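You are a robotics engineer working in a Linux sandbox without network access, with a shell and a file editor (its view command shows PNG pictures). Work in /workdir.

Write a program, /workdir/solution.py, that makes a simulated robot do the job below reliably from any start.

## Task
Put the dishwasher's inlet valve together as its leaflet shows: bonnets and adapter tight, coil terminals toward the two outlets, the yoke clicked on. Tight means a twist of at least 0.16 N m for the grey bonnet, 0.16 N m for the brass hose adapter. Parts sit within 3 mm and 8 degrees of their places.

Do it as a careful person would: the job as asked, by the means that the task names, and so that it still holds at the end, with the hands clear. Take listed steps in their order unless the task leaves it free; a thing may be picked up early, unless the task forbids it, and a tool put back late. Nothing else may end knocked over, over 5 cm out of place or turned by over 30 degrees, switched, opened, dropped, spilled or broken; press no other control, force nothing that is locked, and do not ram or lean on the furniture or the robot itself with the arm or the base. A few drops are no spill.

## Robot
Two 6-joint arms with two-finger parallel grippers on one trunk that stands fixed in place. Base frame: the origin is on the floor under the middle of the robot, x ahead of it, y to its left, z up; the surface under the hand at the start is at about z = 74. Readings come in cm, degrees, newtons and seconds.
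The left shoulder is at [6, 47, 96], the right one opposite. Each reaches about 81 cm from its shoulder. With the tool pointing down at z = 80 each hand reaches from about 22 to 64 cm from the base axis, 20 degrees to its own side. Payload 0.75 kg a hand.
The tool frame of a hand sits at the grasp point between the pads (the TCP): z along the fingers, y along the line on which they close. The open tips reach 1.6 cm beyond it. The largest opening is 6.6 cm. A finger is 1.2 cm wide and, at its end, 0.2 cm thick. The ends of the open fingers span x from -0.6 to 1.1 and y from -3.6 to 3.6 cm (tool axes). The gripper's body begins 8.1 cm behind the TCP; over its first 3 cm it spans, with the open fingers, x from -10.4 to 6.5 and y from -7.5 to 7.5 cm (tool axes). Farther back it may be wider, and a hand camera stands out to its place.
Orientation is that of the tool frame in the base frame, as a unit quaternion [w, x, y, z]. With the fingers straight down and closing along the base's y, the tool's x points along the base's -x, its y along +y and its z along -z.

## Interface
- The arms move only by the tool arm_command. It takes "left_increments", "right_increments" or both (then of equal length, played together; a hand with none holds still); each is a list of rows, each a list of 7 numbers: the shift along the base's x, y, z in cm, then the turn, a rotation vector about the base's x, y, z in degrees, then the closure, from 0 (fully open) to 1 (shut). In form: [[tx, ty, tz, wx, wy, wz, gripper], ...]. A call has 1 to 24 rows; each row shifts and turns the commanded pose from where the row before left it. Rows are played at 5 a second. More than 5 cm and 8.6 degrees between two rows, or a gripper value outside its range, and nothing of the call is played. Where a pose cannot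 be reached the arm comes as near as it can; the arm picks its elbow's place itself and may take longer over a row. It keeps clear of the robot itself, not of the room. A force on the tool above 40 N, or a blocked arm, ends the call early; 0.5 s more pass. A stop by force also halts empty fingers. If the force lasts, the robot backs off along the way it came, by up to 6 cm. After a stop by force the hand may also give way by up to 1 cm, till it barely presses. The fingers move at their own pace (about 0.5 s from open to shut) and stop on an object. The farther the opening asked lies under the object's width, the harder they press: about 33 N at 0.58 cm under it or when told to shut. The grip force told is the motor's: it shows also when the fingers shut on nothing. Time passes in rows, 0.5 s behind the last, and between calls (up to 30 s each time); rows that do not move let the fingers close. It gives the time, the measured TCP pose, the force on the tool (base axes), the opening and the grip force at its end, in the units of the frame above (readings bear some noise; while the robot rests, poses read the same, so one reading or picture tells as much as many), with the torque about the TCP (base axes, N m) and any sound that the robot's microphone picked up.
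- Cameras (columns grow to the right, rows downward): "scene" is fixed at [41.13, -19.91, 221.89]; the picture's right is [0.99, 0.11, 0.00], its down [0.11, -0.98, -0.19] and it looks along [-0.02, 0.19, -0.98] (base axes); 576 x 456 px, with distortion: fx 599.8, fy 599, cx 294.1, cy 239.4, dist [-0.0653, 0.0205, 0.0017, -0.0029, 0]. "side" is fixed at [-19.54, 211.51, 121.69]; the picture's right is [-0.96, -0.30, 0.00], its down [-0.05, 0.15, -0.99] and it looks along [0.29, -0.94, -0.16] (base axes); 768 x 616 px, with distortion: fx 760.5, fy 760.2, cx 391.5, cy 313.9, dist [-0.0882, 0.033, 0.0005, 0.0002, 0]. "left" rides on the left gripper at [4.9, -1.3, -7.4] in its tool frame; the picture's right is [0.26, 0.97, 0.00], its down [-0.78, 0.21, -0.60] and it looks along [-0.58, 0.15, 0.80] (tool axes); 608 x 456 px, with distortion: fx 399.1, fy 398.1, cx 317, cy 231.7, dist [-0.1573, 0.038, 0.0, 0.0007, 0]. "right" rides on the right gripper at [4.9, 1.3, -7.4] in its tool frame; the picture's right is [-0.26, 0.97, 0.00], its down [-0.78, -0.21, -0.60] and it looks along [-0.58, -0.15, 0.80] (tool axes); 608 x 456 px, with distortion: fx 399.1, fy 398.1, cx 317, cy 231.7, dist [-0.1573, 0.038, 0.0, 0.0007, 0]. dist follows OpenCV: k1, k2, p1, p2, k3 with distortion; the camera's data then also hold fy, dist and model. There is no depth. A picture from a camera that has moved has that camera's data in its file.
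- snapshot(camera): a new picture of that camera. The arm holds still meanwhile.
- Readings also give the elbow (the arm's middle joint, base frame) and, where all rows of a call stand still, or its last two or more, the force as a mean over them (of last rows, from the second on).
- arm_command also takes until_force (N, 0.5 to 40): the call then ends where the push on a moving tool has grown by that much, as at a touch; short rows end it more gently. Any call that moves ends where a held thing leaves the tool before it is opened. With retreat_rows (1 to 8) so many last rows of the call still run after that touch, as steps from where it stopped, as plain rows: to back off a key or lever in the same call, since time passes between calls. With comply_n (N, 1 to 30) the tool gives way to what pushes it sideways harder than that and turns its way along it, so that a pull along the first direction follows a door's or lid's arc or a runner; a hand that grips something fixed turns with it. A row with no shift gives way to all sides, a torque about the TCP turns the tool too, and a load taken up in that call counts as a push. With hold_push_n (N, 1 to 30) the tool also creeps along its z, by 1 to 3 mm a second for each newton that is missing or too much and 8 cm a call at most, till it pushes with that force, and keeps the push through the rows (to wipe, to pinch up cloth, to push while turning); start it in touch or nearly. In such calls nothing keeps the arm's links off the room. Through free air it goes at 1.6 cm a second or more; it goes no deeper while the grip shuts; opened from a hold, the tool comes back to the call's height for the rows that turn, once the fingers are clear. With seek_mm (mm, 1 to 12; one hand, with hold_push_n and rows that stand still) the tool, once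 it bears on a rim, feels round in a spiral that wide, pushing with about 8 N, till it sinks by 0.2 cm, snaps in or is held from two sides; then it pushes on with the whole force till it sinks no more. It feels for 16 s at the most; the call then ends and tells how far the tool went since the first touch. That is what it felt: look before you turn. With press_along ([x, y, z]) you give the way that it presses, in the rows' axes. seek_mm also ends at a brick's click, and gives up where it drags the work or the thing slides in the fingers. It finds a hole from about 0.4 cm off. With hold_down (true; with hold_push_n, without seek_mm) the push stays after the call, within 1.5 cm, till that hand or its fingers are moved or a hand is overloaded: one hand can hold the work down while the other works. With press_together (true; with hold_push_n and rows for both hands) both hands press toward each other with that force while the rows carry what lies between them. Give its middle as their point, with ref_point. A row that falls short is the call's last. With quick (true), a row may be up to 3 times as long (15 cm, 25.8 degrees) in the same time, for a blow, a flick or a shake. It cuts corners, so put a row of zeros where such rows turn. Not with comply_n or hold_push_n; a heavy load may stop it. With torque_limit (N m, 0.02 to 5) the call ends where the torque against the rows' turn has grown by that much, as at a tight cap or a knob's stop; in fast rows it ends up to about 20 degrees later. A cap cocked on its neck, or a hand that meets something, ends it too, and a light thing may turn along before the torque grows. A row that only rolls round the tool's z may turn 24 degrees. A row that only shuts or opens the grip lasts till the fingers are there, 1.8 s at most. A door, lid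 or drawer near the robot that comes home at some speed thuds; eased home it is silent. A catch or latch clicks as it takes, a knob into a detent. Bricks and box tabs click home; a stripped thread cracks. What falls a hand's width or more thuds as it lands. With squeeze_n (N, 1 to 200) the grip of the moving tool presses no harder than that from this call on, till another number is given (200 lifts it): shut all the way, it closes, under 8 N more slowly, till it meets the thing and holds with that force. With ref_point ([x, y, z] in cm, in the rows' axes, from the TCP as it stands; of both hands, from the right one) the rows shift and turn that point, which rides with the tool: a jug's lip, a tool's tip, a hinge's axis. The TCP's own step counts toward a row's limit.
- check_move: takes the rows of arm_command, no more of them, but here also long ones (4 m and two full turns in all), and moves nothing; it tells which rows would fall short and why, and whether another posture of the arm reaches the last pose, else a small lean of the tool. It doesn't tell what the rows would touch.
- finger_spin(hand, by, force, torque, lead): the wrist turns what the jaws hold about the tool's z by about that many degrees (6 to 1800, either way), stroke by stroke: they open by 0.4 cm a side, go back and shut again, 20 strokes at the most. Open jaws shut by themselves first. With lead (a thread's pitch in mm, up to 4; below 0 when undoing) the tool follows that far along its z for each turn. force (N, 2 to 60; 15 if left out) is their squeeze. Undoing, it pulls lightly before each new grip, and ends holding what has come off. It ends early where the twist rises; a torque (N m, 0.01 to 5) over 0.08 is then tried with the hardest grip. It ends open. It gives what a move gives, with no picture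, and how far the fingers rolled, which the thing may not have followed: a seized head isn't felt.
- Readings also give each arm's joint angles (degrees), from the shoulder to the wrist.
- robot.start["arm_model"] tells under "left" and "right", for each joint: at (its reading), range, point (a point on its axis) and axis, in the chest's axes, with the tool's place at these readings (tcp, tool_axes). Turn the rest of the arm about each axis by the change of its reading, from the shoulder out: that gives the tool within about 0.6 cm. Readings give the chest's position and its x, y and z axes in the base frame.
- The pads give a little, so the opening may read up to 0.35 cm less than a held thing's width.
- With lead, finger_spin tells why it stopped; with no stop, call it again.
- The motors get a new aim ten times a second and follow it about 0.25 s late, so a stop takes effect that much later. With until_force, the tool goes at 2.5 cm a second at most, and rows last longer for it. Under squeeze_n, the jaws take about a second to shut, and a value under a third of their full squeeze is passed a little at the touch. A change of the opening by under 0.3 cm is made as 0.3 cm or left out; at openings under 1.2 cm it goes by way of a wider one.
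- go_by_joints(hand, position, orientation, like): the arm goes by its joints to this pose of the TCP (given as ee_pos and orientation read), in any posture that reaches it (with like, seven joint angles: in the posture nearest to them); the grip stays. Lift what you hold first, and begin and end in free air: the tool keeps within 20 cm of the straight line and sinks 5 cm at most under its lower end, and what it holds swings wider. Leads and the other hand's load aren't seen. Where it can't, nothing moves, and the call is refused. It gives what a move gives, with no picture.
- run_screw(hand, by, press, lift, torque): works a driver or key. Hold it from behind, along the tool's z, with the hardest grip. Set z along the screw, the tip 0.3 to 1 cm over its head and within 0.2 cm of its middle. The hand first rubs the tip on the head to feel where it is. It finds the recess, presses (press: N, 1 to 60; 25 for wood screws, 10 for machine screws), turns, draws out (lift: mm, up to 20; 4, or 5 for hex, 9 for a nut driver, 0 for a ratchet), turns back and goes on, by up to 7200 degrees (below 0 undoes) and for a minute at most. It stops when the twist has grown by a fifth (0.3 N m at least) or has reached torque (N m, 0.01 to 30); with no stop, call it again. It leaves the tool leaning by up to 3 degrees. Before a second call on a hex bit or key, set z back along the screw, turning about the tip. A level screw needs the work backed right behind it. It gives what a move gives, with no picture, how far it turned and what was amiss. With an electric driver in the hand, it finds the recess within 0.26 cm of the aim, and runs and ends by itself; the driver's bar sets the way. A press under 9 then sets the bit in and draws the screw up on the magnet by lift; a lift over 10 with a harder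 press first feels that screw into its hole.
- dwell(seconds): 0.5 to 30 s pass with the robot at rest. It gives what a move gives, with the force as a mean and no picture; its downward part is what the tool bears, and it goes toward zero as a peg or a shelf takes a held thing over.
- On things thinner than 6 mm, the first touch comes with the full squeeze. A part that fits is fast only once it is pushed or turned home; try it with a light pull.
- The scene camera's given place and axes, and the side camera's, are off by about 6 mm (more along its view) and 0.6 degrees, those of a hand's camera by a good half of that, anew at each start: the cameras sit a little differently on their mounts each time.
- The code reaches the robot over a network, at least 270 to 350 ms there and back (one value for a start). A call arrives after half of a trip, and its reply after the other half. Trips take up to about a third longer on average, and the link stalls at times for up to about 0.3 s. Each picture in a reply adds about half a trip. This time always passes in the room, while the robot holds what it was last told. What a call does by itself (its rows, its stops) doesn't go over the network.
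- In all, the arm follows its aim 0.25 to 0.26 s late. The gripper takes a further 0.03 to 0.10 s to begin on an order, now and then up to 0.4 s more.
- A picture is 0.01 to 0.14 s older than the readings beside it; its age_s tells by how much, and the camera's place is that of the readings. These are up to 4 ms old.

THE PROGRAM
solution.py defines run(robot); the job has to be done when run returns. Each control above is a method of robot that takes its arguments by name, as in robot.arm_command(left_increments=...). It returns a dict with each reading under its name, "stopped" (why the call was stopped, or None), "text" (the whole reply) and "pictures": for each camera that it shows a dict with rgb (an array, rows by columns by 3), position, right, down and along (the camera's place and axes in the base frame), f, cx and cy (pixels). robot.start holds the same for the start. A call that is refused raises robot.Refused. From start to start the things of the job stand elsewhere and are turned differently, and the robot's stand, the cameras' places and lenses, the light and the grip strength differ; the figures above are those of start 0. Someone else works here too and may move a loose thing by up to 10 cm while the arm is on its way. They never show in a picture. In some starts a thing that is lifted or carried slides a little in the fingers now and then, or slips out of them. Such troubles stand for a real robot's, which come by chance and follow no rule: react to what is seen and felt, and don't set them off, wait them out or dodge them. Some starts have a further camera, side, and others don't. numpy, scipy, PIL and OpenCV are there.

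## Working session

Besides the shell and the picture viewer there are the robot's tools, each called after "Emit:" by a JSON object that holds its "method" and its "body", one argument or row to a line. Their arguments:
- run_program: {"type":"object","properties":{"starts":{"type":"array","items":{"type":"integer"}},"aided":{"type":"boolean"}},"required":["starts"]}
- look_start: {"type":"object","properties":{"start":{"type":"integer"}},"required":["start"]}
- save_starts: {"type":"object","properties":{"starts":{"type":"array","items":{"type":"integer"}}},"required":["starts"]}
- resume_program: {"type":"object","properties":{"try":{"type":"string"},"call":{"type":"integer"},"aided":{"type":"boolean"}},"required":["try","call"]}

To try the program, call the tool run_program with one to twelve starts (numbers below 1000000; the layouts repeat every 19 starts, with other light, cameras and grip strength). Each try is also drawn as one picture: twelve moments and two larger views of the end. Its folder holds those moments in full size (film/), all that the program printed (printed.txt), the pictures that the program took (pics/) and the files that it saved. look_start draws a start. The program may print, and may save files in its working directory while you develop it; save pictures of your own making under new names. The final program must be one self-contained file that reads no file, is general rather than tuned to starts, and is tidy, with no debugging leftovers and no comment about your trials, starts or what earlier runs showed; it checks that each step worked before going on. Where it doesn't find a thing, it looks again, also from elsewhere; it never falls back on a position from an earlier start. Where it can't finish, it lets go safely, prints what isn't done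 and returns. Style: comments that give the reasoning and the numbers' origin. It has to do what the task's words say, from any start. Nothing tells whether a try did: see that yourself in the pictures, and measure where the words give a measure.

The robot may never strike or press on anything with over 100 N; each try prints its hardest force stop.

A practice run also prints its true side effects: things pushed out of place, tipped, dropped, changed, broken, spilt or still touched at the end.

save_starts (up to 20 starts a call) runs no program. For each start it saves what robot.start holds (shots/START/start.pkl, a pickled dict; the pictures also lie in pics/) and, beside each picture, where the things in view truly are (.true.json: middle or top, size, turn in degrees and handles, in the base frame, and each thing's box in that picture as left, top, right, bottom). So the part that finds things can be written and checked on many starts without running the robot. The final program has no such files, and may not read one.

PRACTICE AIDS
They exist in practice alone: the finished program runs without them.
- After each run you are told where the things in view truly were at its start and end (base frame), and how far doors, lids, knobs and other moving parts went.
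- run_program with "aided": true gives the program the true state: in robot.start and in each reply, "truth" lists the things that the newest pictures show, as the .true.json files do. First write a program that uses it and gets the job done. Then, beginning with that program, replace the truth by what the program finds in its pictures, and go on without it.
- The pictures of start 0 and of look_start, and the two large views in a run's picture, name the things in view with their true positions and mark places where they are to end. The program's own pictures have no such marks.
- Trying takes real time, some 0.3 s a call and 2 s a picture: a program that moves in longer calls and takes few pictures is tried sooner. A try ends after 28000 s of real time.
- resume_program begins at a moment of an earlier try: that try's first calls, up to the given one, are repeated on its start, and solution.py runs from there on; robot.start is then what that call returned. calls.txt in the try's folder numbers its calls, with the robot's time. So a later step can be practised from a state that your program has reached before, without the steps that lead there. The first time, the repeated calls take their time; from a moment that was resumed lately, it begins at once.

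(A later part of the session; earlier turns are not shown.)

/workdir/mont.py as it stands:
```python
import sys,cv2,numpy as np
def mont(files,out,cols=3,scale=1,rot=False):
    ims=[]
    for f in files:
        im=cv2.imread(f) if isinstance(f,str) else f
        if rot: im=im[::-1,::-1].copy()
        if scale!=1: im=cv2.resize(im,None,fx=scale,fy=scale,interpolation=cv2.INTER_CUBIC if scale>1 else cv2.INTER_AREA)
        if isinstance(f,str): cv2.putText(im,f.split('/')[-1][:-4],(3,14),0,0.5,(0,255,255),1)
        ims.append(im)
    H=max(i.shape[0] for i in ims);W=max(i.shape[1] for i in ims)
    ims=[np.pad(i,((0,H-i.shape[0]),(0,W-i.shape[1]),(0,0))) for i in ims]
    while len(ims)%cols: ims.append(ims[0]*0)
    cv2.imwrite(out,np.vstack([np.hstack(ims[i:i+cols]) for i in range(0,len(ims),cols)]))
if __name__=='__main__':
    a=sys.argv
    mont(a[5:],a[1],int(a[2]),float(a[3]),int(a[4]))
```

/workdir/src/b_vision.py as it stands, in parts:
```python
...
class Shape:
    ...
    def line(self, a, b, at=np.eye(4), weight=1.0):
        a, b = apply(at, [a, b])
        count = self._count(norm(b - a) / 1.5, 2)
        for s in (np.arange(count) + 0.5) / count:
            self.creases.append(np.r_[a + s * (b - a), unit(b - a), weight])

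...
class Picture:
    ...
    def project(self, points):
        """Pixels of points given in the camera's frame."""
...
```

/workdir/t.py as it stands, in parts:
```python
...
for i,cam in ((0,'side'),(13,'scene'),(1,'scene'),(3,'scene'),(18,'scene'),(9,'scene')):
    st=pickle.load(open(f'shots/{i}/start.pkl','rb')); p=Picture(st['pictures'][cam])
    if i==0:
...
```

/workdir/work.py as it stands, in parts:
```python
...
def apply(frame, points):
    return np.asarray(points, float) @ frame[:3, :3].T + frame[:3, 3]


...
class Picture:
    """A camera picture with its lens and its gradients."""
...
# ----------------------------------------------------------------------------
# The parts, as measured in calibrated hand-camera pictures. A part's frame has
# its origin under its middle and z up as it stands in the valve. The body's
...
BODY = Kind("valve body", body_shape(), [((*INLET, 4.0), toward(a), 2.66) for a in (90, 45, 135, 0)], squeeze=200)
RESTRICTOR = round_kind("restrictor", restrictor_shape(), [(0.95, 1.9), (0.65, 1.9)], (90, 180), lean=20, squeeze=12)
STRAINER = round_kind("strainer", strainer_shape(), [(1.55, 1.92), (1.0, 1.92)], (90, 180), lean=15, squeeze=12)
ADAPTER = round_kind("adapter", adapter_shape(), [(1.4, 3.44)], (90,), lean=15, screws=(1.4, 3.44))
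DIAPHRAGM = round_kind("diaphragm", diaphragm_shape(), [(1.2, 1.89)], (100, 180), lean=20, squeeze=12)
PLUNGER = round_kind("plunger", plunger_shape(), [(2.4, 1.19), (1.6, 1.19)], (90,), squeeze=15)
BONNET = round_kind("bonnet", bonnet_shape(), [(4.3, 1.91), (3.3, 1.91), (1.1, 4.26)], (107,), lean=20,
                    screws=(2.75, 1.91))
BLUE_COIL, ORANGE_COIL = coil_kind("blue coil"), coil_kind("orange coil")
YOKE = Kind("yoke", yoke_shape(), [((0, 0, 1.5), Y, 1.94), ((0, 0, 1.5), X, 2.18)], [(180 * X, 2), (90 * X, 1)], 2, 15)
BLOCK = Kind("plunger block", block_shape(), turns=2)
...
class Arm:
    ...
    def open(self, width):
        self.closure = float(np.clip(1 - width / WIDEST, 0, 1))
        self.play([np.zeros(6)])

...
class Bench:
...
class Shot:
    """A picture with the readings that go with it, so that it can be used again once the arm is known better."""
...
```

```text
truly, at the end (base frame, cm): inlet valve body middle [43.7, 18.4, 76.5], turned -93.0 degrees; red diaphragm middle [51.7, 1.9, 74.8], turned 60.0 degrees; steel plunger middle [55.6, 6.1, 76.0], turned 74.0 degrees; blue coil middle [31.9, -13.9, 75.5], turned -100.0 degrees; red diaphragm middle [32.0, 20.3, 74.8], turned 101.0 degrees; steel plunger middle [27.9, 26.9, 76.0], turned -25.0 degrees; orange coil middle [32.1, -1.7, 75.5], turned -63.0 degrees; green flow restrictor middle [33.8, 13.6, 74.6], turned -18.0 degrees; yellow strainer middle [38.3, 0.4, 75.0], turned -166.0 degrees; grey bonnet middle [55.1, 17.6, 75.7], turned 123.0 degrees; grey bonnet middle [56.3, 32.6, 75.7], turned 80.0 degrees; black yoke middle [53.4, -13.4, 75.0], turned -163.0 degrees; brass hose adapter middle [45.8, 3.2, 75.9], turned -98.0 degrees; plunger block middle [46.9, 33.8, 74.8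], turned -118.0 degrees; valve leaflet middle [74.0, 15.1, 87.3], turned -96.0 degrees; brown starter box inner wall middle [41.1, -21.8, 74.1], turned to 0.0 degrees (shut 90.0, open 0.0)
truly, parts that move: brown starter box inner wall turns from 90 (shut) to 0 (open) degrees: 0 at the start, 0 to 0 on the way, 0 at the end; brown starter box wall top turns from 90 (shut) to 0 (open) degrees: -0 at the start, -0 to -0 on the way, -0 at the end; brown starter box front wall turns from 90 (shut) to 0 (open) degrees: -0 at the start, -0 to -0 on the way, -0 at the end; brown starter box right back ear turns from 90 (shut) to 0 (open) degrees: 0 at the start, 0 to 0 on the way, 0 at the end; brown starter box right lid wing turns from 90 (shut) to 0 (open) degrees: 0 at the start, 0 to 0 on the way, 0 at the end; brown starter box back wall turns from 90 (shut) to 0 (open) degrees: -0 at the start, -0 to -0 on the way, -0 at the end; brown starter box right front ear turns from 90 (shut) to 0 (open) degrees: -0 at the start, -0 to -0 on the way, -0 at the end; brown starter box right side turns from 90 (shut) to 0 (open) degrees: 0 at the start, 0 to 0 on the way, 0 at the end
25.6
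25.5
26 14 [([74.0, 15.1, 87.3], -96.0, [42.0, 19.3, 26.5])]

start 11: the program ran to its end; ended at 179 s after 68 calls; force stops 0; side effects: none; picture: runs/034_start11/film.png
truly, at the start (base frame, cm): inlet valve body middle [45.2, 14.0, 76.5], turned -90.0 degrees; red diaphragm middle [29.4, 30.0, 74.8], turned -131.0 degrees; steel plunger middle [48.2, 35.8, 76.0], turned -94.0 degrees; blue coil middle [31.4, 1.3, 75.5], turned 92.0 degrees; red diaphragm middle [45.6, 0.9, 74.8], turned -13.0 degrees; steel plunger middle [68.2, 35.3, 76.0], turned -18.0 degrees; orange coil middle [33.6, 17.6, 75.5], turned 94.0 degrees; green flow restrictor middle [56.6, 22.8, 74.6], turned -120.0 degrees; yellow strainer middle [52.0, -2.7, 75.0], turned 69.0 degrees; grey bonnet middle [55.9, 9.8, 75.7], turned -176.0 degrees; grey bonnet middle [44.6, 29.1, 75.7], turned 81.0 degrees; black yoke middle [47.9, -8.5, 75.0], turned -9.0 degrees; brass hose adapter middle [36.5, -14.7, 75.9], turned 50.0 degrees; brown starter box inner wall middle [41.1, -21.8, 74.1], turned to 0.0 degrees (shut 90.0, open 0.0); brown starter box wall top middle [41.1, -24.3, 74.1], turned to -0.0 degrees (shut 90.0, open 0.0); brown starter box right front ear middle [29.7, -26.7, 74.1], turned to -0.0 degrees (shut 90.0, open 0.0)
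truly, at the end (base frame, cm): inlet valve body middle [45.2, 14.0, 76.5], turned -90.0 degrees; red diaphragm middle [29.4, 30.0, 74.8], turned -131.0 degrees; steel plunger middle [48.2, 35.8, 76.0], turned -94.0 degrees; blue coil middle [31.4, 1.3, 75.5], turned 92.0 degrees; red diaphragm middle [45.6, 0.9, 74.8], turned -13.0 degrees; steel plunger middle [68.2, 35.3, 76.0], turned -18.0 degrees; orange coil middle [33.6, 17.6, 75.5], turned 94.0 degrees; green flow restrictor middle [56.6, 22.8, 74.6], turned -120.0 degrees; yellow strainer middle [52.0, -2.7, 75.0], turned 69.0 degrees; grey bonnet middle [55.9, 9.8, 75.7], turned -176.0 degrees; grey bonnet middle [44.6, 29.1, 75.7], turned 81.0 degrees; black yoke middle [47.9, -8.5, 75.0], turned -9.0 degrees; brass hose adapter middle [36.5, -14.7, 75.9], turned 50.0 degrees; plunger block middle [37.1, 30.4, 74.8], turned -99.0 degrees; valve leaflet middle [74.8, 8.0, 87.3], turned -97.0 degrees; brown starter box inner wall middle [41.1, -21.8, 74.1], turned to 0.0 degrees (shut 90.0, open 0.0)
truly, parts that move: brown starter box inner wall turns from 90 (shut) to 0 (open) degrees: 0 at the start, 0 to 0 on the way, 0 at the end; brown starter box wall top turns from 90 (shut) to 0 (open) degrees: -0 at the start, -0 to -0 on the way, -0 at the end; brown starter box right front ear turns from 90 (shut) to 0 (open) degrees: -0 at the start, -0 to -0 on the way, -0 at the end; brown starter box right back ear turns from 90 (shut) to 0 (open) degrees: 0 at the start, 0 to 0 on the way, 0 at the end; brown starter box right lid wing turns from 90 (shut) to 0 (open) degrees: 0 at the start, 0 to 0 on the way, 0 at the end; brown starter box back wall turns from 90 (shut) to 0 (open) degrees: -0 at the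 start, -0 to -0 on the way, -0 at the end; brown starter box right side turns from 90 (shut) to 0 (open) degrees: 0 at the start, 0 to 0 on the way, 0 at the end; brown starter box front wall turns from 90 (shut) to 0 (open) degrees: -0 at the start, -0 to -0 on the way, -0 at the end
21.6
21.7
25 14 [([74.8, 8.0, 87.3], -97.0, [42.0, 19.3, 26.5])]

start 12: the program ran to its end; ended at 162 s after 64 calls; force stops 0; side effects: none; picture: runs/034_start12/film.png
truly, at the start (base frame, cm): inlet valve body middle [43.6, 8.6, 76.5], turned 156.0 degrees; red diaphragm middle [35.6, 25.2, 74.8], turned -120.0 degrees; steel plunger middle [51.7, -5.8, 76.0], turned 138.0 degrees; blue coil middle [52.7, -12.2, 75.5], turned 99.0 degrees; red diaphragm middle [59.5, 18.4, 74.8], turned -119.0 degrees; steel plunger middle [61.9, 7.1, 76.0], turned 36.0 degrees; orange coil middle [41.8, -10.5, 75.5], turned -18.0 degrees; green flow restrictor middle [36.5, -19.6, 74.6], turned 162.0 degrees; yellow strainer middle [33.7, -9.9, 75.0], turned 102.0 degrees; grey bonnet middle [44.0, 29.3, 75.7], turned 96.0 degrees; grey bonnet middle [59.4, 12.5, 75.7], turned -172.0 degrees; black yoke middle [63.9, -12.9, 75.0], turned 80.0 degrees; brass hose adapter middle [59.0, -23.2, 75.9], turned 28.0 degrees; brown starter box inner wall middle [46.1, -26.8, 74.1], turned to 0.0 degrees (shut 90.0, open 0.0); brown starter box right front ear middle [34.7, -31.7, 74.1], turned to -0.0 degrees (shut 90.0, open 0.0); brown starter box wall top middle [46.1, -29.3, 74.1], turned to -0.0 degrees (shut 90.0, open 0.0)
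truly, at the end (base frame, cm): inlet valve body middle [43.6, 8.6, 76.5], turned 156.0 degrees; red diaphragm middle [35.6, 25.2, 74.8], turned -120.0 degrees; steel plunger middle [51.7, -5.8, 76.0], turned 138.0 degrees; blue coil middle [52.7, -12.2, 75.5], turned 99.0 degrees; red diaphragm middle [59.5, 18.4, 74.8], turned -119.0 degrees; steel plunger middle [61.9, 7.1, 76.0], turned 36.0 degrees; orange coil middle [41.8, -10.5, 75.5], turned -18.0 degrees; green flow restrictor middle [36.5, -19.6, 74.6], turned 162.0 degrees; yellow strainer middle [33.7, -9.9, 75.0], turned 102.0 degrees; grey bonnet middle [44.0, 29.3, 75.7], turned 96.0 degrees; grey bonnet middle [59.4, 12.5, 75.7], turned -172.0 degrees; black yoke middle [63.9, -12.9, 75.0], turned 80.0 degrees; brass hose adapter middle [59.0, -23.2, 75.9], turned 28.0 degrees; plunger block middle [57.1, 27.1, 74.8], turned -101.0 degrees; brown starter box inner wall middle [46.1, -26.8, 74.1], turned to 0.0 degrees (shut 90.0, open 0.0); brown starter box wall top middle [46.1, -29.3, 74.1], turned to -0.0 degrees (shut 90.0, open 0.0)
truly, parts that move: brown starter box inner wall turns from 90 (shut) to 0 (open) degrees: 0 at the start, 0 to 0 on the way, 0 at the end; brown starter box right front ear turns from 90 (shut) to 0 (open) degrees: -0 at the start, -0 to -0 on the way, -0 at the end; brown starter box wall top turns from 90 (shut) to 0 (open) degrees: -0 at the start, -0 to -0 on the way, -0 at the end; brown starter box right back ear turns from 90 (shut) to 0 (open) degrees: 0 at the start, 0 to 0 on the way, 0 at the end; brown starter box right side turns from 90 (shut) to 0 (open) degrees: 0 at the start, 0 to 0 on the way, 0 at the end; brown starter box right lid wing turns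 from 90 (shut) to 0 (open) degrees: 0 at the start, 0 to 0 on the way, 0 at the end; brown starter box front wall turns from 90 (shut) to 0 (open) degrees: -0 at the start, -0 to -0 on the way, -0 at the end; brown starter box left front ear turns from 90 (shut) to 0 (open) degrees: -0 at the start, -0 to -0 on the way, -0 at the end
26.4
26.0
26 14 [([79.4, 6.0, 87.3], -89.0, [42.0, 19.3, 26.5])]

start 13: the program ran to its end; ended at 184 s after 71 calls; force stops 0; side effects: none; picture: runs/034_start13/film.png
truly, at the start (base frame, cm): inlet valve body middle [44.9, 6.6, 76.5], turned 179.0 degrees; red diaphragm middle [40.7, -5.9, 74.8], turned 140.0 degrees; steel plunger middle [57.5, -4.8, 76.0], turned -153.0 degrees; blue coil middle [39.0, -16.3, 75.5], turned 47.0 degrees; red diaphragm middle [27.1, 3.5, 74.8], turned 29.0 degrees; steel plunger middle [28.9, 17.5, 76.0], turned 175.0 degrees; orange coil middle [48.5, -5.6, 75.5], turned -117.0 degrees; green flow restrictor middle [49.8, 15.7, 74.6], turned 0.0 degrees; yellow strainer middle [35.1, -1.3, 75.0], turned -77.0 degrees; grey bonnet middle [59.0, 15.6, 75.7], turned 7.0 degrees; grey bonnet middle [29.9, 25.3, 75.7], turned 86.0 degrees; black yoke middle [48.8, -16.4, 75.0], turned 130.0 degrees; brass hose adapter middle [30.5, -24.9, 75.9], turned -64.0 degrees; brown starter box inner wall middle [41.1, -31.8, 74.1], turned to 0.0 degrees (shut 90.0, open 0.0); brown starter box wall top middle [41.1, -34.3, 74.1], turned to -0.0 degrees (shut 90.0, open 0.0); brown starter box front wall middle [41.1, -36.9, 74.1], turned to -0.0 degrees (shut 90.0, open 0.0)
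truly, at the end (base frame, cm): inlet valve body middle [44.9, 6.6, 76.5], turned 179.0 degrees; red diaphragm middle [40.7, -5.9, 74.8], turned 140.0 degrees; steel plunger middle [57.5, -4.8, 76.0], turned -153.0 degrees; blue coil middle [39.0, -16.3, 75.5], turned 47.0 degrees; red diaphragm middle [27.1, 3.5, 74.8], turned 29.0 degrees; steel plunger middle [28.9, 17.5, 76.0], turned 175.0 degrees; orange coil middle [48.5, -5.6, 75.5], turned -117.0 degrees; green flow restrictor middle [49.8, 15.7, 74.6], turned 0.0 degrees; yellow strainer middle [35.1, -1.3, 75.0], turned -77.0 degrees; grey bonnet middle [59.0, 15.6, 75.7], turned 7.0 degrees; grey bonnet middle [29.9, 25.3, 75.7], turned 86.0 degrees; black yoke middle [48.8, -16.4, 75.0], turned 130.0 degrees; brass hose adapter middle [30.5, -24.9, 75.9], turned -64.0 degrees; plunger block middle [45.6, 22.6, 74.8], turned -67.0 degrees; valve leaflet middle [74.5, -1.0, 87.3], turned -86.0 degrees; brown starter box inner wall middle [41.1, -31.8, 74.1], turned to 0.0 degrees (shut 90.0, open 0.0)
truly, parts that move: brown starter box inner wall turns from 90 (shut) to 0 (open) degrees: 0 at the start, 0 to 0 on the way, 0 at the end; brown starter box wall top turns from 90 (shut) to 0 (open) degrees: -0 at the start, -0 to -0 on the way, -0 at the end; brown starter box front wall turns from 90 (shut) to 0 (open) degrees: -0 at the start, -0 to -0 on the way, -0 at the end; brown starter box right side turns from 90 (shut) to 0 (open) degrees: 0 at the start, 0 to 0 on the way, 0 at the end; brown starter box right back ear turns from 90 (shut) to 0 (open) degrees: 0 at the start, 0 to 0 on the way, 0 at the end; brown starter box right front ear turns from 90 (shut) to 0 (open) degrees: -0 at the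 start, -0 to -0 on the way, -0 at the end; brown starter box left front ear turns from 90 (shut) to 0 (open) degrees: -0 at the start, -0 to -0 on the way, -0 at the end
22.5
26.0
27 14 [([74.5, -1.0, 87.3], -86.0, [42.0, 19.3, 26.5])]

start 14: the program ran to its end; ended at 176 s after 70 calls; force stops 0; side effects: none; picture: runs/034_start14/film.png
truly, at the start (base frame, cm): inlet valve body middle [48.3, 15.4, 76.5], turned -169.0 degrees; red diaphragm middle [49.9, 37.0, 74.8], turned 12.0 degrees; steel plunger middle [37.7, -2.6, 76.0], turned 15.0 degrees; blue coil middle [55.6, 1.4, 75.5], turned -81.0 degrees; red diaphragm middle [44.4, 36.2, 74.8], turned -68.0 degrees; steel plunger middle [32.1, 34.3, 76.0], turned 85.0 degrees; orange coil middle [63.8, 11.3, 75.5], turned 29.0 degrees; green flow restrictor middle [55.0, -15.3, 74.6], turned 133.0 degrees; yellow strainer middle [44.4, 31.4, 75.0], turned 68.0 degrees; grey bonnet middle [45.6, -2.2, 75.7], turned -46.0 degrees; grey bonnet middle [68.6, 36.4, 75.7], turned 119.0 degrees; black yoke middle [31.8, -14.3, 75.0], turned 95.0 degrees; brass hose adapter middle [59.2, -5.7, 75.9], turned -63.0 degrees; brown starter box right front ear middle [34.7, -26.7, 74.1], turned to -0.0 degrees (shut 90.0, open 0.0); brown starter box inner wall middle [46.1, -21.8, 74.1], turned to 0.0 degrees (shut 90.0, open 0.0); brown starter box wall top middle [46.1, -24.3, 74.1], turned to -0.0 degrees (shut 90.0, open 0.0)
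truly, at the end (base frame, cm): inlet valve body middle [48.3, 15.4, 76.5], turned -169.0 degrees; red diaphragm middle [49.9, 37.0, 74.8], turned 12.0 degrees; steel plunger middle [37.7, -2.6, 76.0], turned 15.0 degrees; blue coil middle [55.6, 1.4, 75.5], turned -81.0 degrees; red diaphragm middle [44.4, 36.2, 74.8], turned -68.0 degrees; steel plunger middle [32.1, 34.3, 76.0], turned 85.0 degrees; orange coil middle [63.8, 11.3, 75.5], turned 29.0 degrees; green flow restrictor middle [55.0, -15.3, 74.6], turned 133.0 degrees; yellow strainer middle [44.4, 31.4, 75.0], turned 68.0 degrees; grey bonnet middle [45.6, -2.2, 75.7], turned -46.0 degrees; grey bonnet middle [68.6, 36.4, 75.7], turned 119.0 degrees; black yoke middle [31.8, -14.3, 75.0], turned 95.0 degrees; brass hose adapter middle [59.2, -5.7, 75.9], turned -63.0 degrees; plunger block middle [54.2, 28.8, 74.8], turned -73.0 degrees; brown starter box inner wall middle [46.1, -21.8, 74.1], turned to 0.0 degrees (shut 90.0, open 0.0); valve leaflet middle [81.1, 7.0, 87.3], turned -81.0 degrees
truly, parts that move: brown starter box right front ear turns from 90 (shut) to 0 (open) degrees: -0 at the start, -0 to -0 on the way, -0 at the end; brown starter box inner wall turns from 90 (shut) to 0 (open) degrees: 0 at the start, 0 to 0 on the way, 0 at the end; brown starter box wall top turns from 90 (shut) to 0 (open) degrees: -0 at the start, -0 to -0 on the way, -0 at the end; brown starter box right back ear turns from 90 (shut) to 0 (open) degrees: 0 at the start, 0 to 0 on the way, 0 at the end; brown starter box right lid wing turns from 90 (shut) to 0 (open) degrees: 0 at the start, 0 to 0 on the way, 0 at the end; brown starter box right side turns from 90 (shut) to 0 (open) degrees: 0 at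 the start, 0 to 0 on the way, 0 at the end; brown starter box front wall turns from 90 (shut) to 0 (open) degrees: -0 at the start, -0 to -0 on the way, -0 at the end; brown starter box left front ear turns from 90 (shut) to 0 (open) degrees: -0 at the start, -0 to -0 on the way, -0 at the end
25.9
25.5
27 14 [([81.1, 7.0, 87.3], -81.0, [42.0, 19.3, 26.5])]

start 15: the program ran to its end; ended at 182 s after 72 calls; force stops 0; side effects: none; picture: runs/034_start15/film.png
truly, at the start (base frame, cm): inlet valve body middle [52.3, 3.3, 76.5], turned -119.0 degrees; red diaphragm middle [42.8, 26.5, 74.8], turned 108.0 degrees; steel plunger middle [39.4, 11.9, 76.0], turned 174.0 degrees; blue coil middle [60.8, -8.8, 75.5], turned 80.0 degrees; red diaphragm middle [38.7, 7.4, 74.8], turned -67.0 degrees; steel plunger middle [61.3, 21.8, 76.0], turned 61.0 degrees; orange coil middle [47.3, -11.8, 75.5], turned -147.0 degrees; green flow restrictor middle [40.3, -14.7, 74.6], turned -124.0 degrees; yellow strainer middle [37.9, -19.8, 75.0], turned 106.0 degrees; grey bonnet middle [28.9, 3.5, 75.7], turned 154.0 degrees; grey bonnet middle [55.2, 23.1, 75.7], turned 28.0 degrees; black yoke middle [54.0, 15.9, 75.0], turned -4.0 degrees; brass hose adapter middle [30.6, -17.8, 75.9], turned -43.0 degrees; plunger block middle [32.1, 19.8, 74.8], turned -79.0 degrees; brown starter box inner wall middle [41.1, -31.8, 74.1], turned to 0.0 degrees (shut 90.0, open 0.0); brown starter box wall top middle [41.1, -34.3, 74.1], turned to -0.0 degrees (shut 90.0, open 0.0)
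truly, at the end (base frame, cm): inlet valve body middle [52.3, 3.3, 76.5], turned -119.0 degrees; red diaphragm middle [42.8, 26.5, 74.8], turned 108.0 degrees; steel plunger middle [39.4, 11.9, 76.0], turned 174.0 degrees; blue coil middle [60.8, -8.8, 75.5], turned 80.0 degrees; red diaphragm middle [38.7, 7.4, 74.8], turned -67.0 degrees; steel plunger middle [61.3, 21.8, 76.0], turned 61.0 degrees; orange coil middle [47.3, -11.8, 75.5], turned -147.0 degrees; green flow restrictor middle [40.3, -14.7, 74.6], turned -124.0 degrees; yellow strainer middle [37.9, -19.8, 75.0], turned 106.0 degrees; grey bonnet middle [28.9, 3.5, 75.7], turned 154.0 degrees; grey bonnet middle [55.2, 23.1, 75.7], turned 28.0 degrees; black yoke middle [54.0, 15.9, 75.0], turned -4.0 degrees; brass hose adapter middle [30.6, -17.8, 75.9], turned -43.0 degrees; plunger block middle [32.1, 19.8, 74.8], turned -79.0 degrees; valve leaflet middle [76.3, -2.3, 87.3], turned -94.0 degrees; brown starter box inner wall middle [41.1, -31.8, 74.1], turned to 0.0 degrees (shut 90.0, open 0.0)
truly, parts that move: brown starter box inner wall turns from 90 (shut) to 0 (open) degrees: 0 at the start, 0 to 0 on the way, 0 at the end; brown starter box wall top turns from 90 (shut) to 0 (open) degrees: -0 at the start, -0 to -0 on the way, -0 at the end; brown starter box right front ear turns from 90 (shut) to 0 (open) degrees: -0 at the start, -0 to -0 on the way, -0 at the end; brown starter box right side turns from 90 (shut) to 0 (open) degrees: 0 at the start, 0 to 0 on the way, 0 at the end; brown starter box right back ear turns from 90 (shut) to 0 (open) degrees: 0 at the start, 0 to 0 on the way, 0 at the end; brown starter box front wall turns from 90 (shut) to 0 (open) degrees: -0 at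 the start, -0 to -0 on the way, -0 at the end; brown starter box left front ear turns from 90 (shut) to 0 (open) degrees: -0 at the start, -0 to -0 on the way, -0 at the end
25.7
25.7
27 14 [([76.3, -2.3, 87.3], -94.0, [42.0, 19.3, 26.5])]

start 16: the program ran to its end; ended at 163 s after 68 calls; force stops 0; side effects: none; picture: runs/034_start16/film.png
truly, at the start (base frame, cm): inlet valve body middle [29.5, 11.3, 76.5], turned 32.0 degrees; red diaphragm middle [22.8, 26.2, 74.8], turned -38.0 degrees; steel plunger middle [33.9, 29.6, 76.0], turned 22.0 degrees; blue coil middle [37.5, -12.8, 75.5], turned -42.0 degrees; red diaphragm middle [52.2, 23.2, 74.8], turned -180.0 degrees; steel plunger middle [44.1, 32.0, 76.0], turned 134.0 degrees; orange coil middle [30.4, -4.2, 75.5], turned 8.0 degrees; green flow restrictor middle [45.6, -7.9, 74.6], turned -54.0 degrees; yellow strainer middle [28.3, 25.2, 75.0], turned 144.0 degrees; grey bonnet middle [42.7, 12.8, 75.7], turned 96.0 degrees; grey bonnet middle [59.1, 34.5, 75.6], turned 6.0 degrees; black yoke middle [52.1, 13.6, 75.0], turned -96.0 degrees; brass hose adapter middle [45.3, 1.0, 75.9], turned 85.0 degrees; brown starter box inner wall middle [36.1, -26.8, 74.1], turned to 0.0 degrees (shut 90.0, open 0.0); brown starter box wall top middle [36.1, -29.3, 74.1], turned to -0.0 degrees (shut 90.0, open 0.0); plunger block middle [42.9, 22.1, 74.8], turned -70.0 degrees
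truly, at the end (base frame, cm): inlet valve body middle [29.5, 11.3, 76.5], turned 32.0 degrees; red diaphragm middle [22.8, 26.2, 74.8], turned -38.0 degrees; steel plunger middle [33.9, 29.6, 76.0], turned 22.0 degrees; blue coil middle [37.5, -12.8, 75.5], turned -42.0 degrees; red diaphragm middle [52.2, 23.2, 74.8], turned -180.0 degrees; steel plunger middle [44.1, 32.0, 76.0], turned 134.0 degrees; orange coil middle [30.4, -4.2, 75.5], turned 8.0 degrees; green flow restrictor middle [45.6, -7.9, 74.6], turned -54.0 degrees; yellow strainer middle [28.3, 25.2, 75.0], turned 144.0 degrees; grey bonnet middle [42.7, 12.8, 75.7], turned 96.0 degrees; grey bonnet middle [59.1, 34.5, 75.6], turned 6.0 degrees; black yoke middle [52.1, 13.6, 75.0], turned -96.0 degrees; brass hose adapter middle [45.3, 1.0, 75.9], turned 85.0 degrees; plunger block middle [42.9, 22.1, 74.8], turned -70.0 degrees; brown starter box inner wall middle [36.1, -26.8, 74.1], turned to 0.0 degrees (shut 90.0, open 0.0); valve leaflet middle [70.9, 3.9, 87.3], turned -97.0 degrees
truly, parts that move: brown starter box inner wall turns from 90 (shut) to 0 (open) degrees: 0 at the start, 0 to 0 on the way, 0 at the end; brown starter box wall top turns from 90 (shut) to 0 (open) degrees: -0 at the start, -0 to -0 on the way, -0 at the end; brown starter box front wall turns from 90 (shut) to 0 (open) degrees: -0 at the start, -0 to -0 on the way, -0 at the end; brown starter box back wall turns from 90 (shut) to 0 (open) degrees: -0 at the start, -0 to -0 on the way, -0 at the end; brown starter box right back ear turns from 90 (shut) to 0 (open) degrees: 0 at the start, 0 to 0 on the way, 0 at the end; brown starter box right front ear turns from 90 (shut) to 0 (open) degrees: -0 at the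 start, -0 to -0 on the way, -0 at the end; brown starter box right side turns from 90 (shut) to 0 (open) degrees: 0 at the start, 0 to 0 on the way, 0 at the end; brown starter box left front ear turns from 90 (shut) to 0 (open) degrees: -0 at the start, -0 to -0 on the way, -0 at the end
24.9
25.9
27 14 [([70.9, 3.9, 87.3], -97.0, [42.0, 19.3, 26.5])]

start 17: the program ran to its end; ended at 178 s after 71 calls; force stops 0; side effects: none; picture: runs/034_start17/film.png
truly, at the start (base frame, cm): inlet valve body middle [38.5, 0.6, 76.5], turned -134.0 degrees; red diaphragm middle [30.6, 16.9, 74.8], turned 17.0 degrees; steel plunger middle [48.9, 22.2, 76.0], turned 10.0 degrees; blue coil middle [30.9, -30.3, 75.5], turned 166.0 degrees; red diaphragm middle [58.6, 16.9, 74.8], turned -55.0 degrees; steel plunger middle [47.8, 15.0, 76.0], turned 74.0 degrees; orange coil middle [36.9, -15.0, 75.5], turned 138.0 degrees; green flow restrictor middle [47.2, -10.9, 74.6], turned -18.0 degrees; yellow strainer middle [55.3, -13.3, 75.0], turned 75.0 degrees; grey bonnet middle [52.8, 5.2, 75.7], turned -80.0 degrees; grey bonnet middle [52.0, -2.6, 75.7], turned -159.0 degrees; black yoke middle [56.0, -19.0, 75.0], turned -179.0 degrees; brass hose adapter middle [54.6, -24.1, 75.9], turned 96.0 degrees; plunger block middle [42.3, 15.2, 74.8], turned -94.0 degrees; brown starter box inner wall middle [41.1, -36.8, 74.1], turned to 0.0 degrees (shut 90.0, open 0.0); brown starter box wall top middle [41.1, -39.3, 74.1], turned to -0.0 degrees (shut 90.0, open 0.0)
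truly, at the end (base frame, cm): inlet valve body middle [38.5, 0.6, 76.5], turned -134.0 degrees; red diaphragm middle [30.6, 16.9, 74.8], turned 17.0 degrees; steel plunger middle [48.9, 22.2, 76.0], turned 10.0 degrees; blue coil middle [30.9, -30.3, 75.5], turned 166.0 degrees; red diaphragm middle [58.6, 16.9, 74.8], turned -55.0 degrees; steel plunger middle [47.8, 15.0, 76.0], turned 74.0 degrees; orange coil middle [36.9, -15.0, 75.5], turned 138.0 degrees; green flow restrictor middle [47.2, -10.9, 74.6], turned -18.0 degrees; yellow strainer middle [55.3, -13.3, 75.0], turned 75.0 degrees; grey bonnet middle [52.8, 5.2, 75.7], turned -80.0 degrees; grey bonnet middle [52.0, -2.6, 75.7], turned -159.0 degrees; black yoke middle [56.0, -19.0, 75.0], turned -179.0 degrees; brass hose adapter middle [54.6, -24.1, 75.9], turned 96.0 degrees; plunger block middle [42.3, 15.2, 74.8], turned -94.0 degrees; brown starter box inner wall middle [41.1, -36.8, 74.1], turned to 0.0 degrees (shut 90.0, open 0.0); valve leaflet middle [75.6, -1.6, 87.3], turned -98.0 degrees
truly, parts that move: brown starter box inner wall turns from 90 (shut) to 0 (open) degrees: 0 at the start, 0 to 0 on the way, 0 at the end; brown starter box wall top turns from 90 (shut) to 0 (open) degrees: -0 at the start, -0 to -0 on the way, -0 at the end; brown starter box right front ear turns from 90 (shut) to 0 (open) degrees: -0 at the start, -0 to -0 on the way, -0 at the end; brown starter box right side turns from 90 (shut) to 0 (open) degrees: 0 at the start, 0 to 0 on the way, 0 at the end; brown starter box left front ear turns from 90 (shut) to 0 (open) degrees: -0 at the start, -0 to -0 on the way, -0 at the end
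22.8
25.3
27 14 [([75.6, -1.6, 87.3], -98.0, [42.0, 19.3, 26.5])]

start 18: the program ran to its end; ended at 182 s after 70 calls; force stops 0; side effects: none; picture: runs/034_start18/film.png
truly, at the start (base frame, cm): inlet valve body middle [45.2, 14.0, 76.5], turned -90.0 degrees; red diaphragm middle [53.0, 36.2, 74.8], turned -5.0 degrees; steel plunger middle [29.8, 31.7, 76.0], turned 168.0 degrees; blue coil middle [41.3, -2.6, 75.5], turned 100.0 degrees; red diaphragm middle [34.7, 10.6, 74.8], turned -118.0 degrees; steel plunger middle [45.7, 23.5, 76.0], turned -141.0 degrees; orange coil middle [28.4, 18.3, 75.5], turned 159.0 degrees; green flow restrictor middle [53.3, -7.3, 74.6], turned -69.0 degrees; yellow strainer middle [27.8, 9.0, 75.0], turned -100.0 degrees; grey bonnet middle [58.4, 14.6, 75.7], turned 37.0 degrees; grey bonnet middle [51.1, 25.9, 75.7], turned 120.0 degrees; black yoke middle [32.6, -8.3, 75.0], turned 54.0 degrees; brass hose adapter middle [33.5, -16.8, 75.9], turned 170.0 degrees; brown starter box inner wall middle [41.1, -21.8, 74.1], turned to 0.0 degrees (shut 90.0, open 0.0); brown starter box wall top middle [41.1, -24.3, 74.1], turned to -0.0 degrees (shut 90.0, open 0.0); brown starter box right front ear middle [29.7, -26.6, 74.1], turned to -0.0 degrees (shut 90.0, open 0.0)
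truly, at the end (base frame, cm): inlet valve body middle [45.2, 14.0, 76.5], turned -90.0 degrees; red diaphragm middle [53.0, 36.2, 74.8], turned -5.0 degrees; steel plunger middle [29.8, 31.7, 76.0], turned 168.0 degrees; blue coil middle [41.3, -2.6, 75.5], turned 100.0 degrees; red diaphragm middle [34.7, 10.6, 74.8], turned -118.0 degrees; steel plunger middle [45.7, 23.5, 76.0], turned -141.0 degrees; orange coil middle [28.4, 18.3, 75.5], turned 159.0 degrees; green flow restrictor middle [53.3, -7.3, 74.6], turned -69.0 degrees; yellow strainer middle [27.8, 9.0, 75.0], turned -100.0 degrees; grey bonnet middle [58.4, 14.6, 75.7], turned 37.0 degrees; grey bonnet middle [51.1, 25.9, 75.7], turned 120.0 degrees; black yoke middle [32.6, -8.3, 75.0], turned 54.0 degrees; brass hose adapter middle [33.5, -16.8, 75.9], turned 170.0 degrees; plunger block middle [42.5, 31.5, 74.8], turned -95.0 degrees; valve leaflet middle [74.9, 12.9, 87.3], turned -98.0 degrees; brown starter box inner wall middle [41.1, -21.8, 74.1], turned to 0.0 degrees (shut 90.0, open 0.0)
truly, parts that move: brown starter box inner wall turns from 90 (shut) to 0 (open) degrees: 0 at the start, 0 to 0 on the way, 0 at the end; brown starter box wall top turns from 90 (shut) to 0 (open) degrees: -0 at the start, -0 to -0 on the way, -0 at the end; brown starter box right front ear turns from 90 (shut) to 0 (open) degrees: -0 at the start, -0 to -0 on the way, -0 at the end; brown starter box right back ear turns from 90 (shut) to 0 (open) degrees: 0 at the start, 0 to 0 on the way, 0 at the end; brown starter box right lid wing turns from 90 (shut) to 0 (open) degrees: 0 at the start, 0 to 0 on the way, 0 at the end; brown starter box back wall turns from 90 (shut) to 0 (open) degrees: -0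 at the start, -0 to -0 on the way, -0 at the end; brown starter box right side turns from 90 (shut) to 0 (open) degrees: 0 at the start, 0 to 0 on the way, 0 at the end; brown starter box front wall turns from 90 (shut) to 0 (open) degrees: -0 at the start, -0 to -0 on the way, -0 at the end
26.4
24.3
26 14 [([74.9, 12.9, 87.3], -98.0, [42.0, 19.3, 26.5])]
```

```bash
cd /workdir && mkdir -p surveys && for i in $(seq 0 18); do f=$(ls -t runs/03[234]_start$i/survey.pkl 2>/dev/null | head -1); cp $f surveys/$i.pkl; done; ls surveys | wc -l
cat > sv.py <<'E'
"""offline survey data"""
import pickle
from work import *
import work
from mont import mont
from shapes_dev import place_of
np.set_printoptions(precision=2,suppress=True,linewidth=170)
KINDS={'inlet valve body':BODY,'green flow restrictor':RESTRICTOR,'yellow strainer':STRAINER,'brass hose adapter':ADAPTER,'red diaphragm':DIAPHRAGM,'steel plunger':PLUNGER,'grey bonnet':BONNET,'blue coil':BLUE_COIL,'orange coil':ORANGE_COIL,'black yoke':YOKE,'plunger block':BLOCK}
class Fake:
    def __init__(s,start): s.start=start
def load(i):
    out,truth,start=pickle.load(open(f'/workdir/surveys/{i}.pkl','rb')); b=Bench(Fake(start)); shots=[]
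    for tag,name,q,w,d in out:
        s=Shot.__new__(Shot); d=dict(d); d['rgb']=cv2.imdecode(d['rgb'],1); s.arm=b.arms[name]; s.picture=Picture(d); s.joints=q; s.width=w; s.tag=tag; shots.append(s)
    return b,shots,truth
E
python3 - <<'E'
from sv import *
ims=[]
for i in range(19):
    b,shots,truth=load(i); s=[s for s in shots if s.tag=='cal'][0 if i%2 else 6]
    im=s.picture.rgb[:,:,::-1].copy(); cv2.putText(im,str(i),(5,30),0,1,(0,0,255),2); ims.append(cv2.resize(im,None,fx=.62,fy=.62,interpolation=cv2.INTER_AREA))
mont(ims,'v/a.png',5)
E
```

```text
19
```

View /workdir/v/a.png

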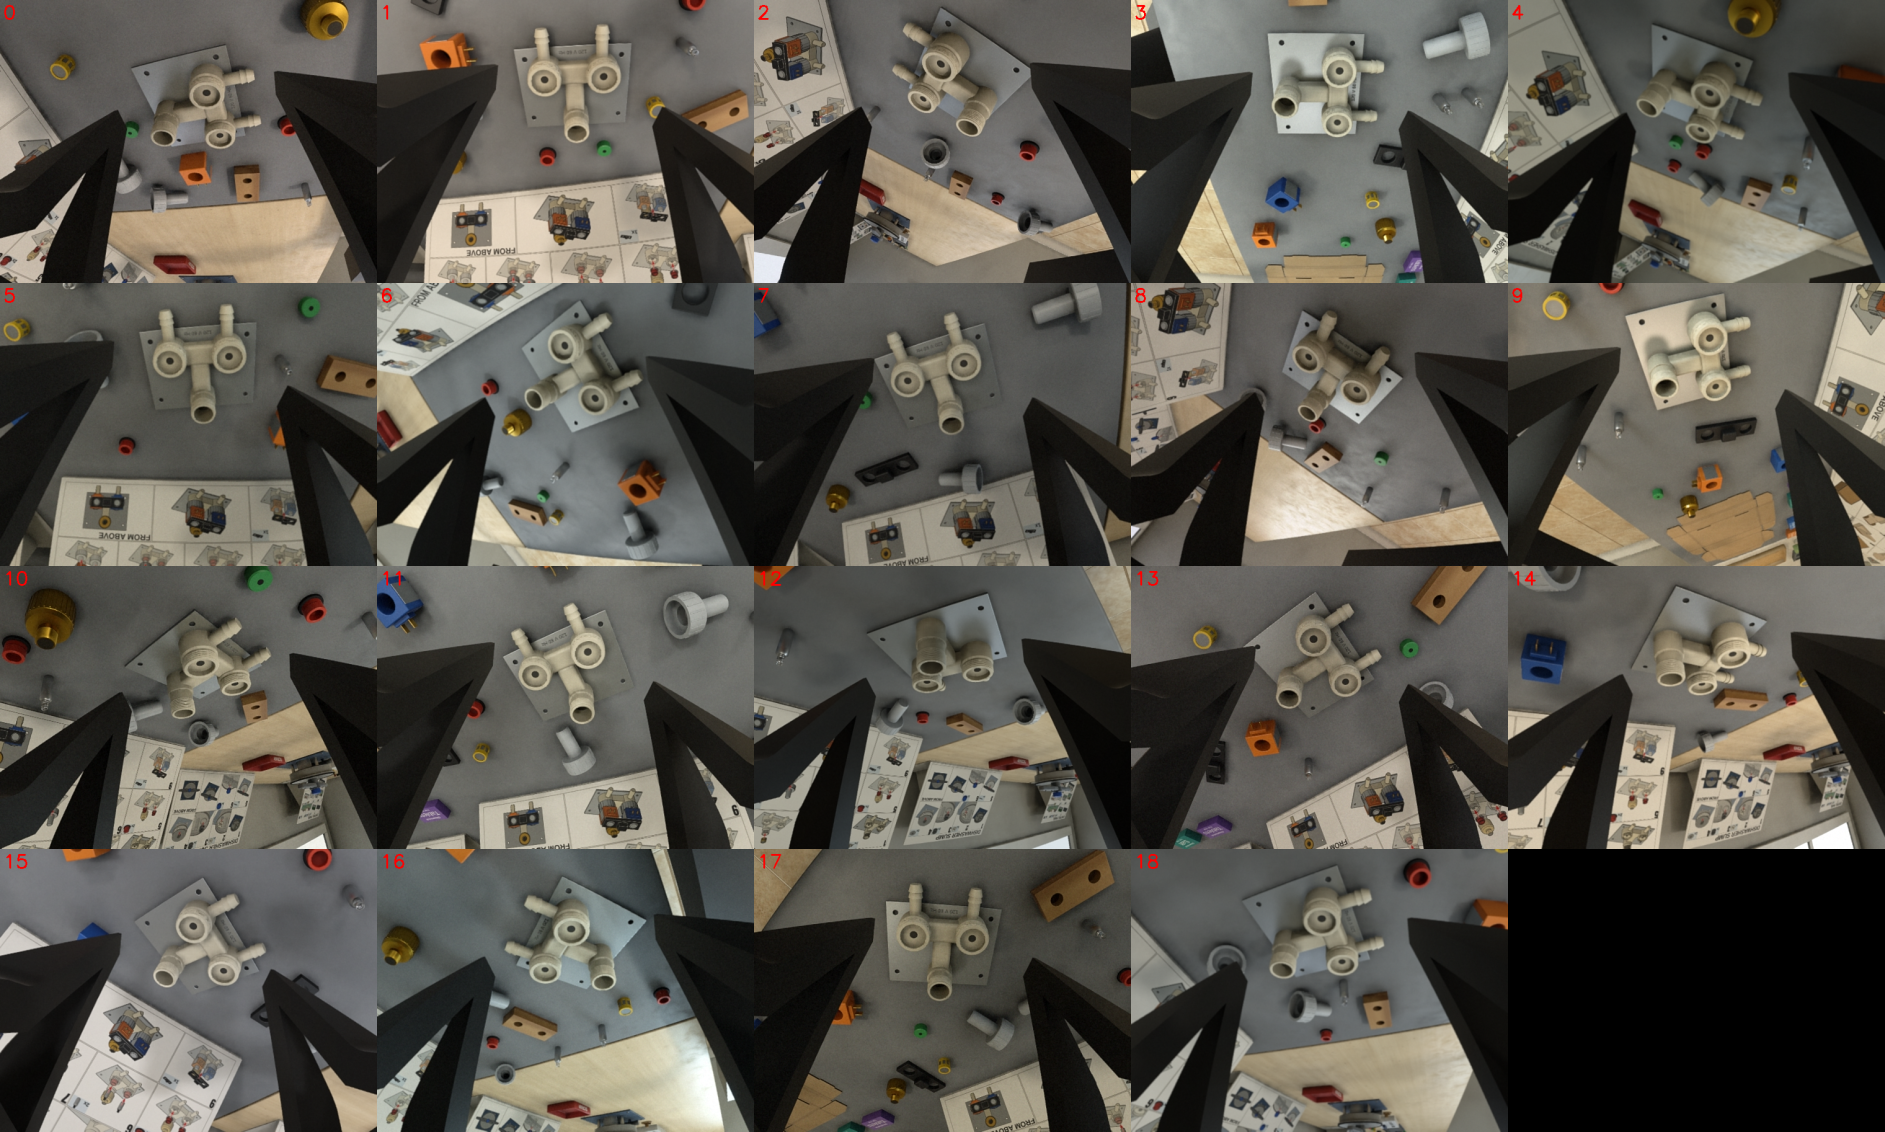

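```bash
cd /workdir && python3 - <<'E'
from sv import *
import layouts
ims=[]
G=np.mgrid[10:100:.25,-70:80:.25]; P=np.c_[G.reshape(2,-1).T,np.full(G[0].size,74.)]
for i in (0,5,6,11,12,14,16,17):
    st=pickle.load(open(f'shots/{i}/start.pkl','rb')); pic=Picture(st['pictures']['scene'])
    uv=pic.project(apply(inv(pic.given),P)).reshape(*G[0].shape,2)
    im=cv2.remap(pic.rgb[:,:,::-1].copy(),uv.astype(np.float32),None,cv2.INTER_LINEAR)[::-1,::-1].copy()
    for x in (60,70): cv2.line(im,(0,int((100-x)*4)),(30,int((100-x)*4)),(0,0,255))
    cv2.putText(im,str(i),(5,30),0,1,(0,0,255),2); ims.append(im)
mont(ims,'v/a.png',3)
S={}
for i in range(19):
    for t in load(i)[2]:
        if t['name'] not in KINDS and 'starter box' not in t['name']: S.setdefault(t['name'],[]).append((i,*t['centre'],t.get('size')))
for k,v in S.items():
    if 'valve' not in k: print(k,len(v),v[0][4],np.min([x[1:4] for x in v],0),np.max([x[1:4] for x in v],0))
E
```

```text
tablet sample 19 [6.2, 4.0, 1.8] [ 55.8 -37.   74.9] [ 65.8 -17.   74.9]
salt sample 10 [6.2, 4.0, 1.8] [ 55.5 -42.   74.9] [ 65.5 -27.   74.9]
```

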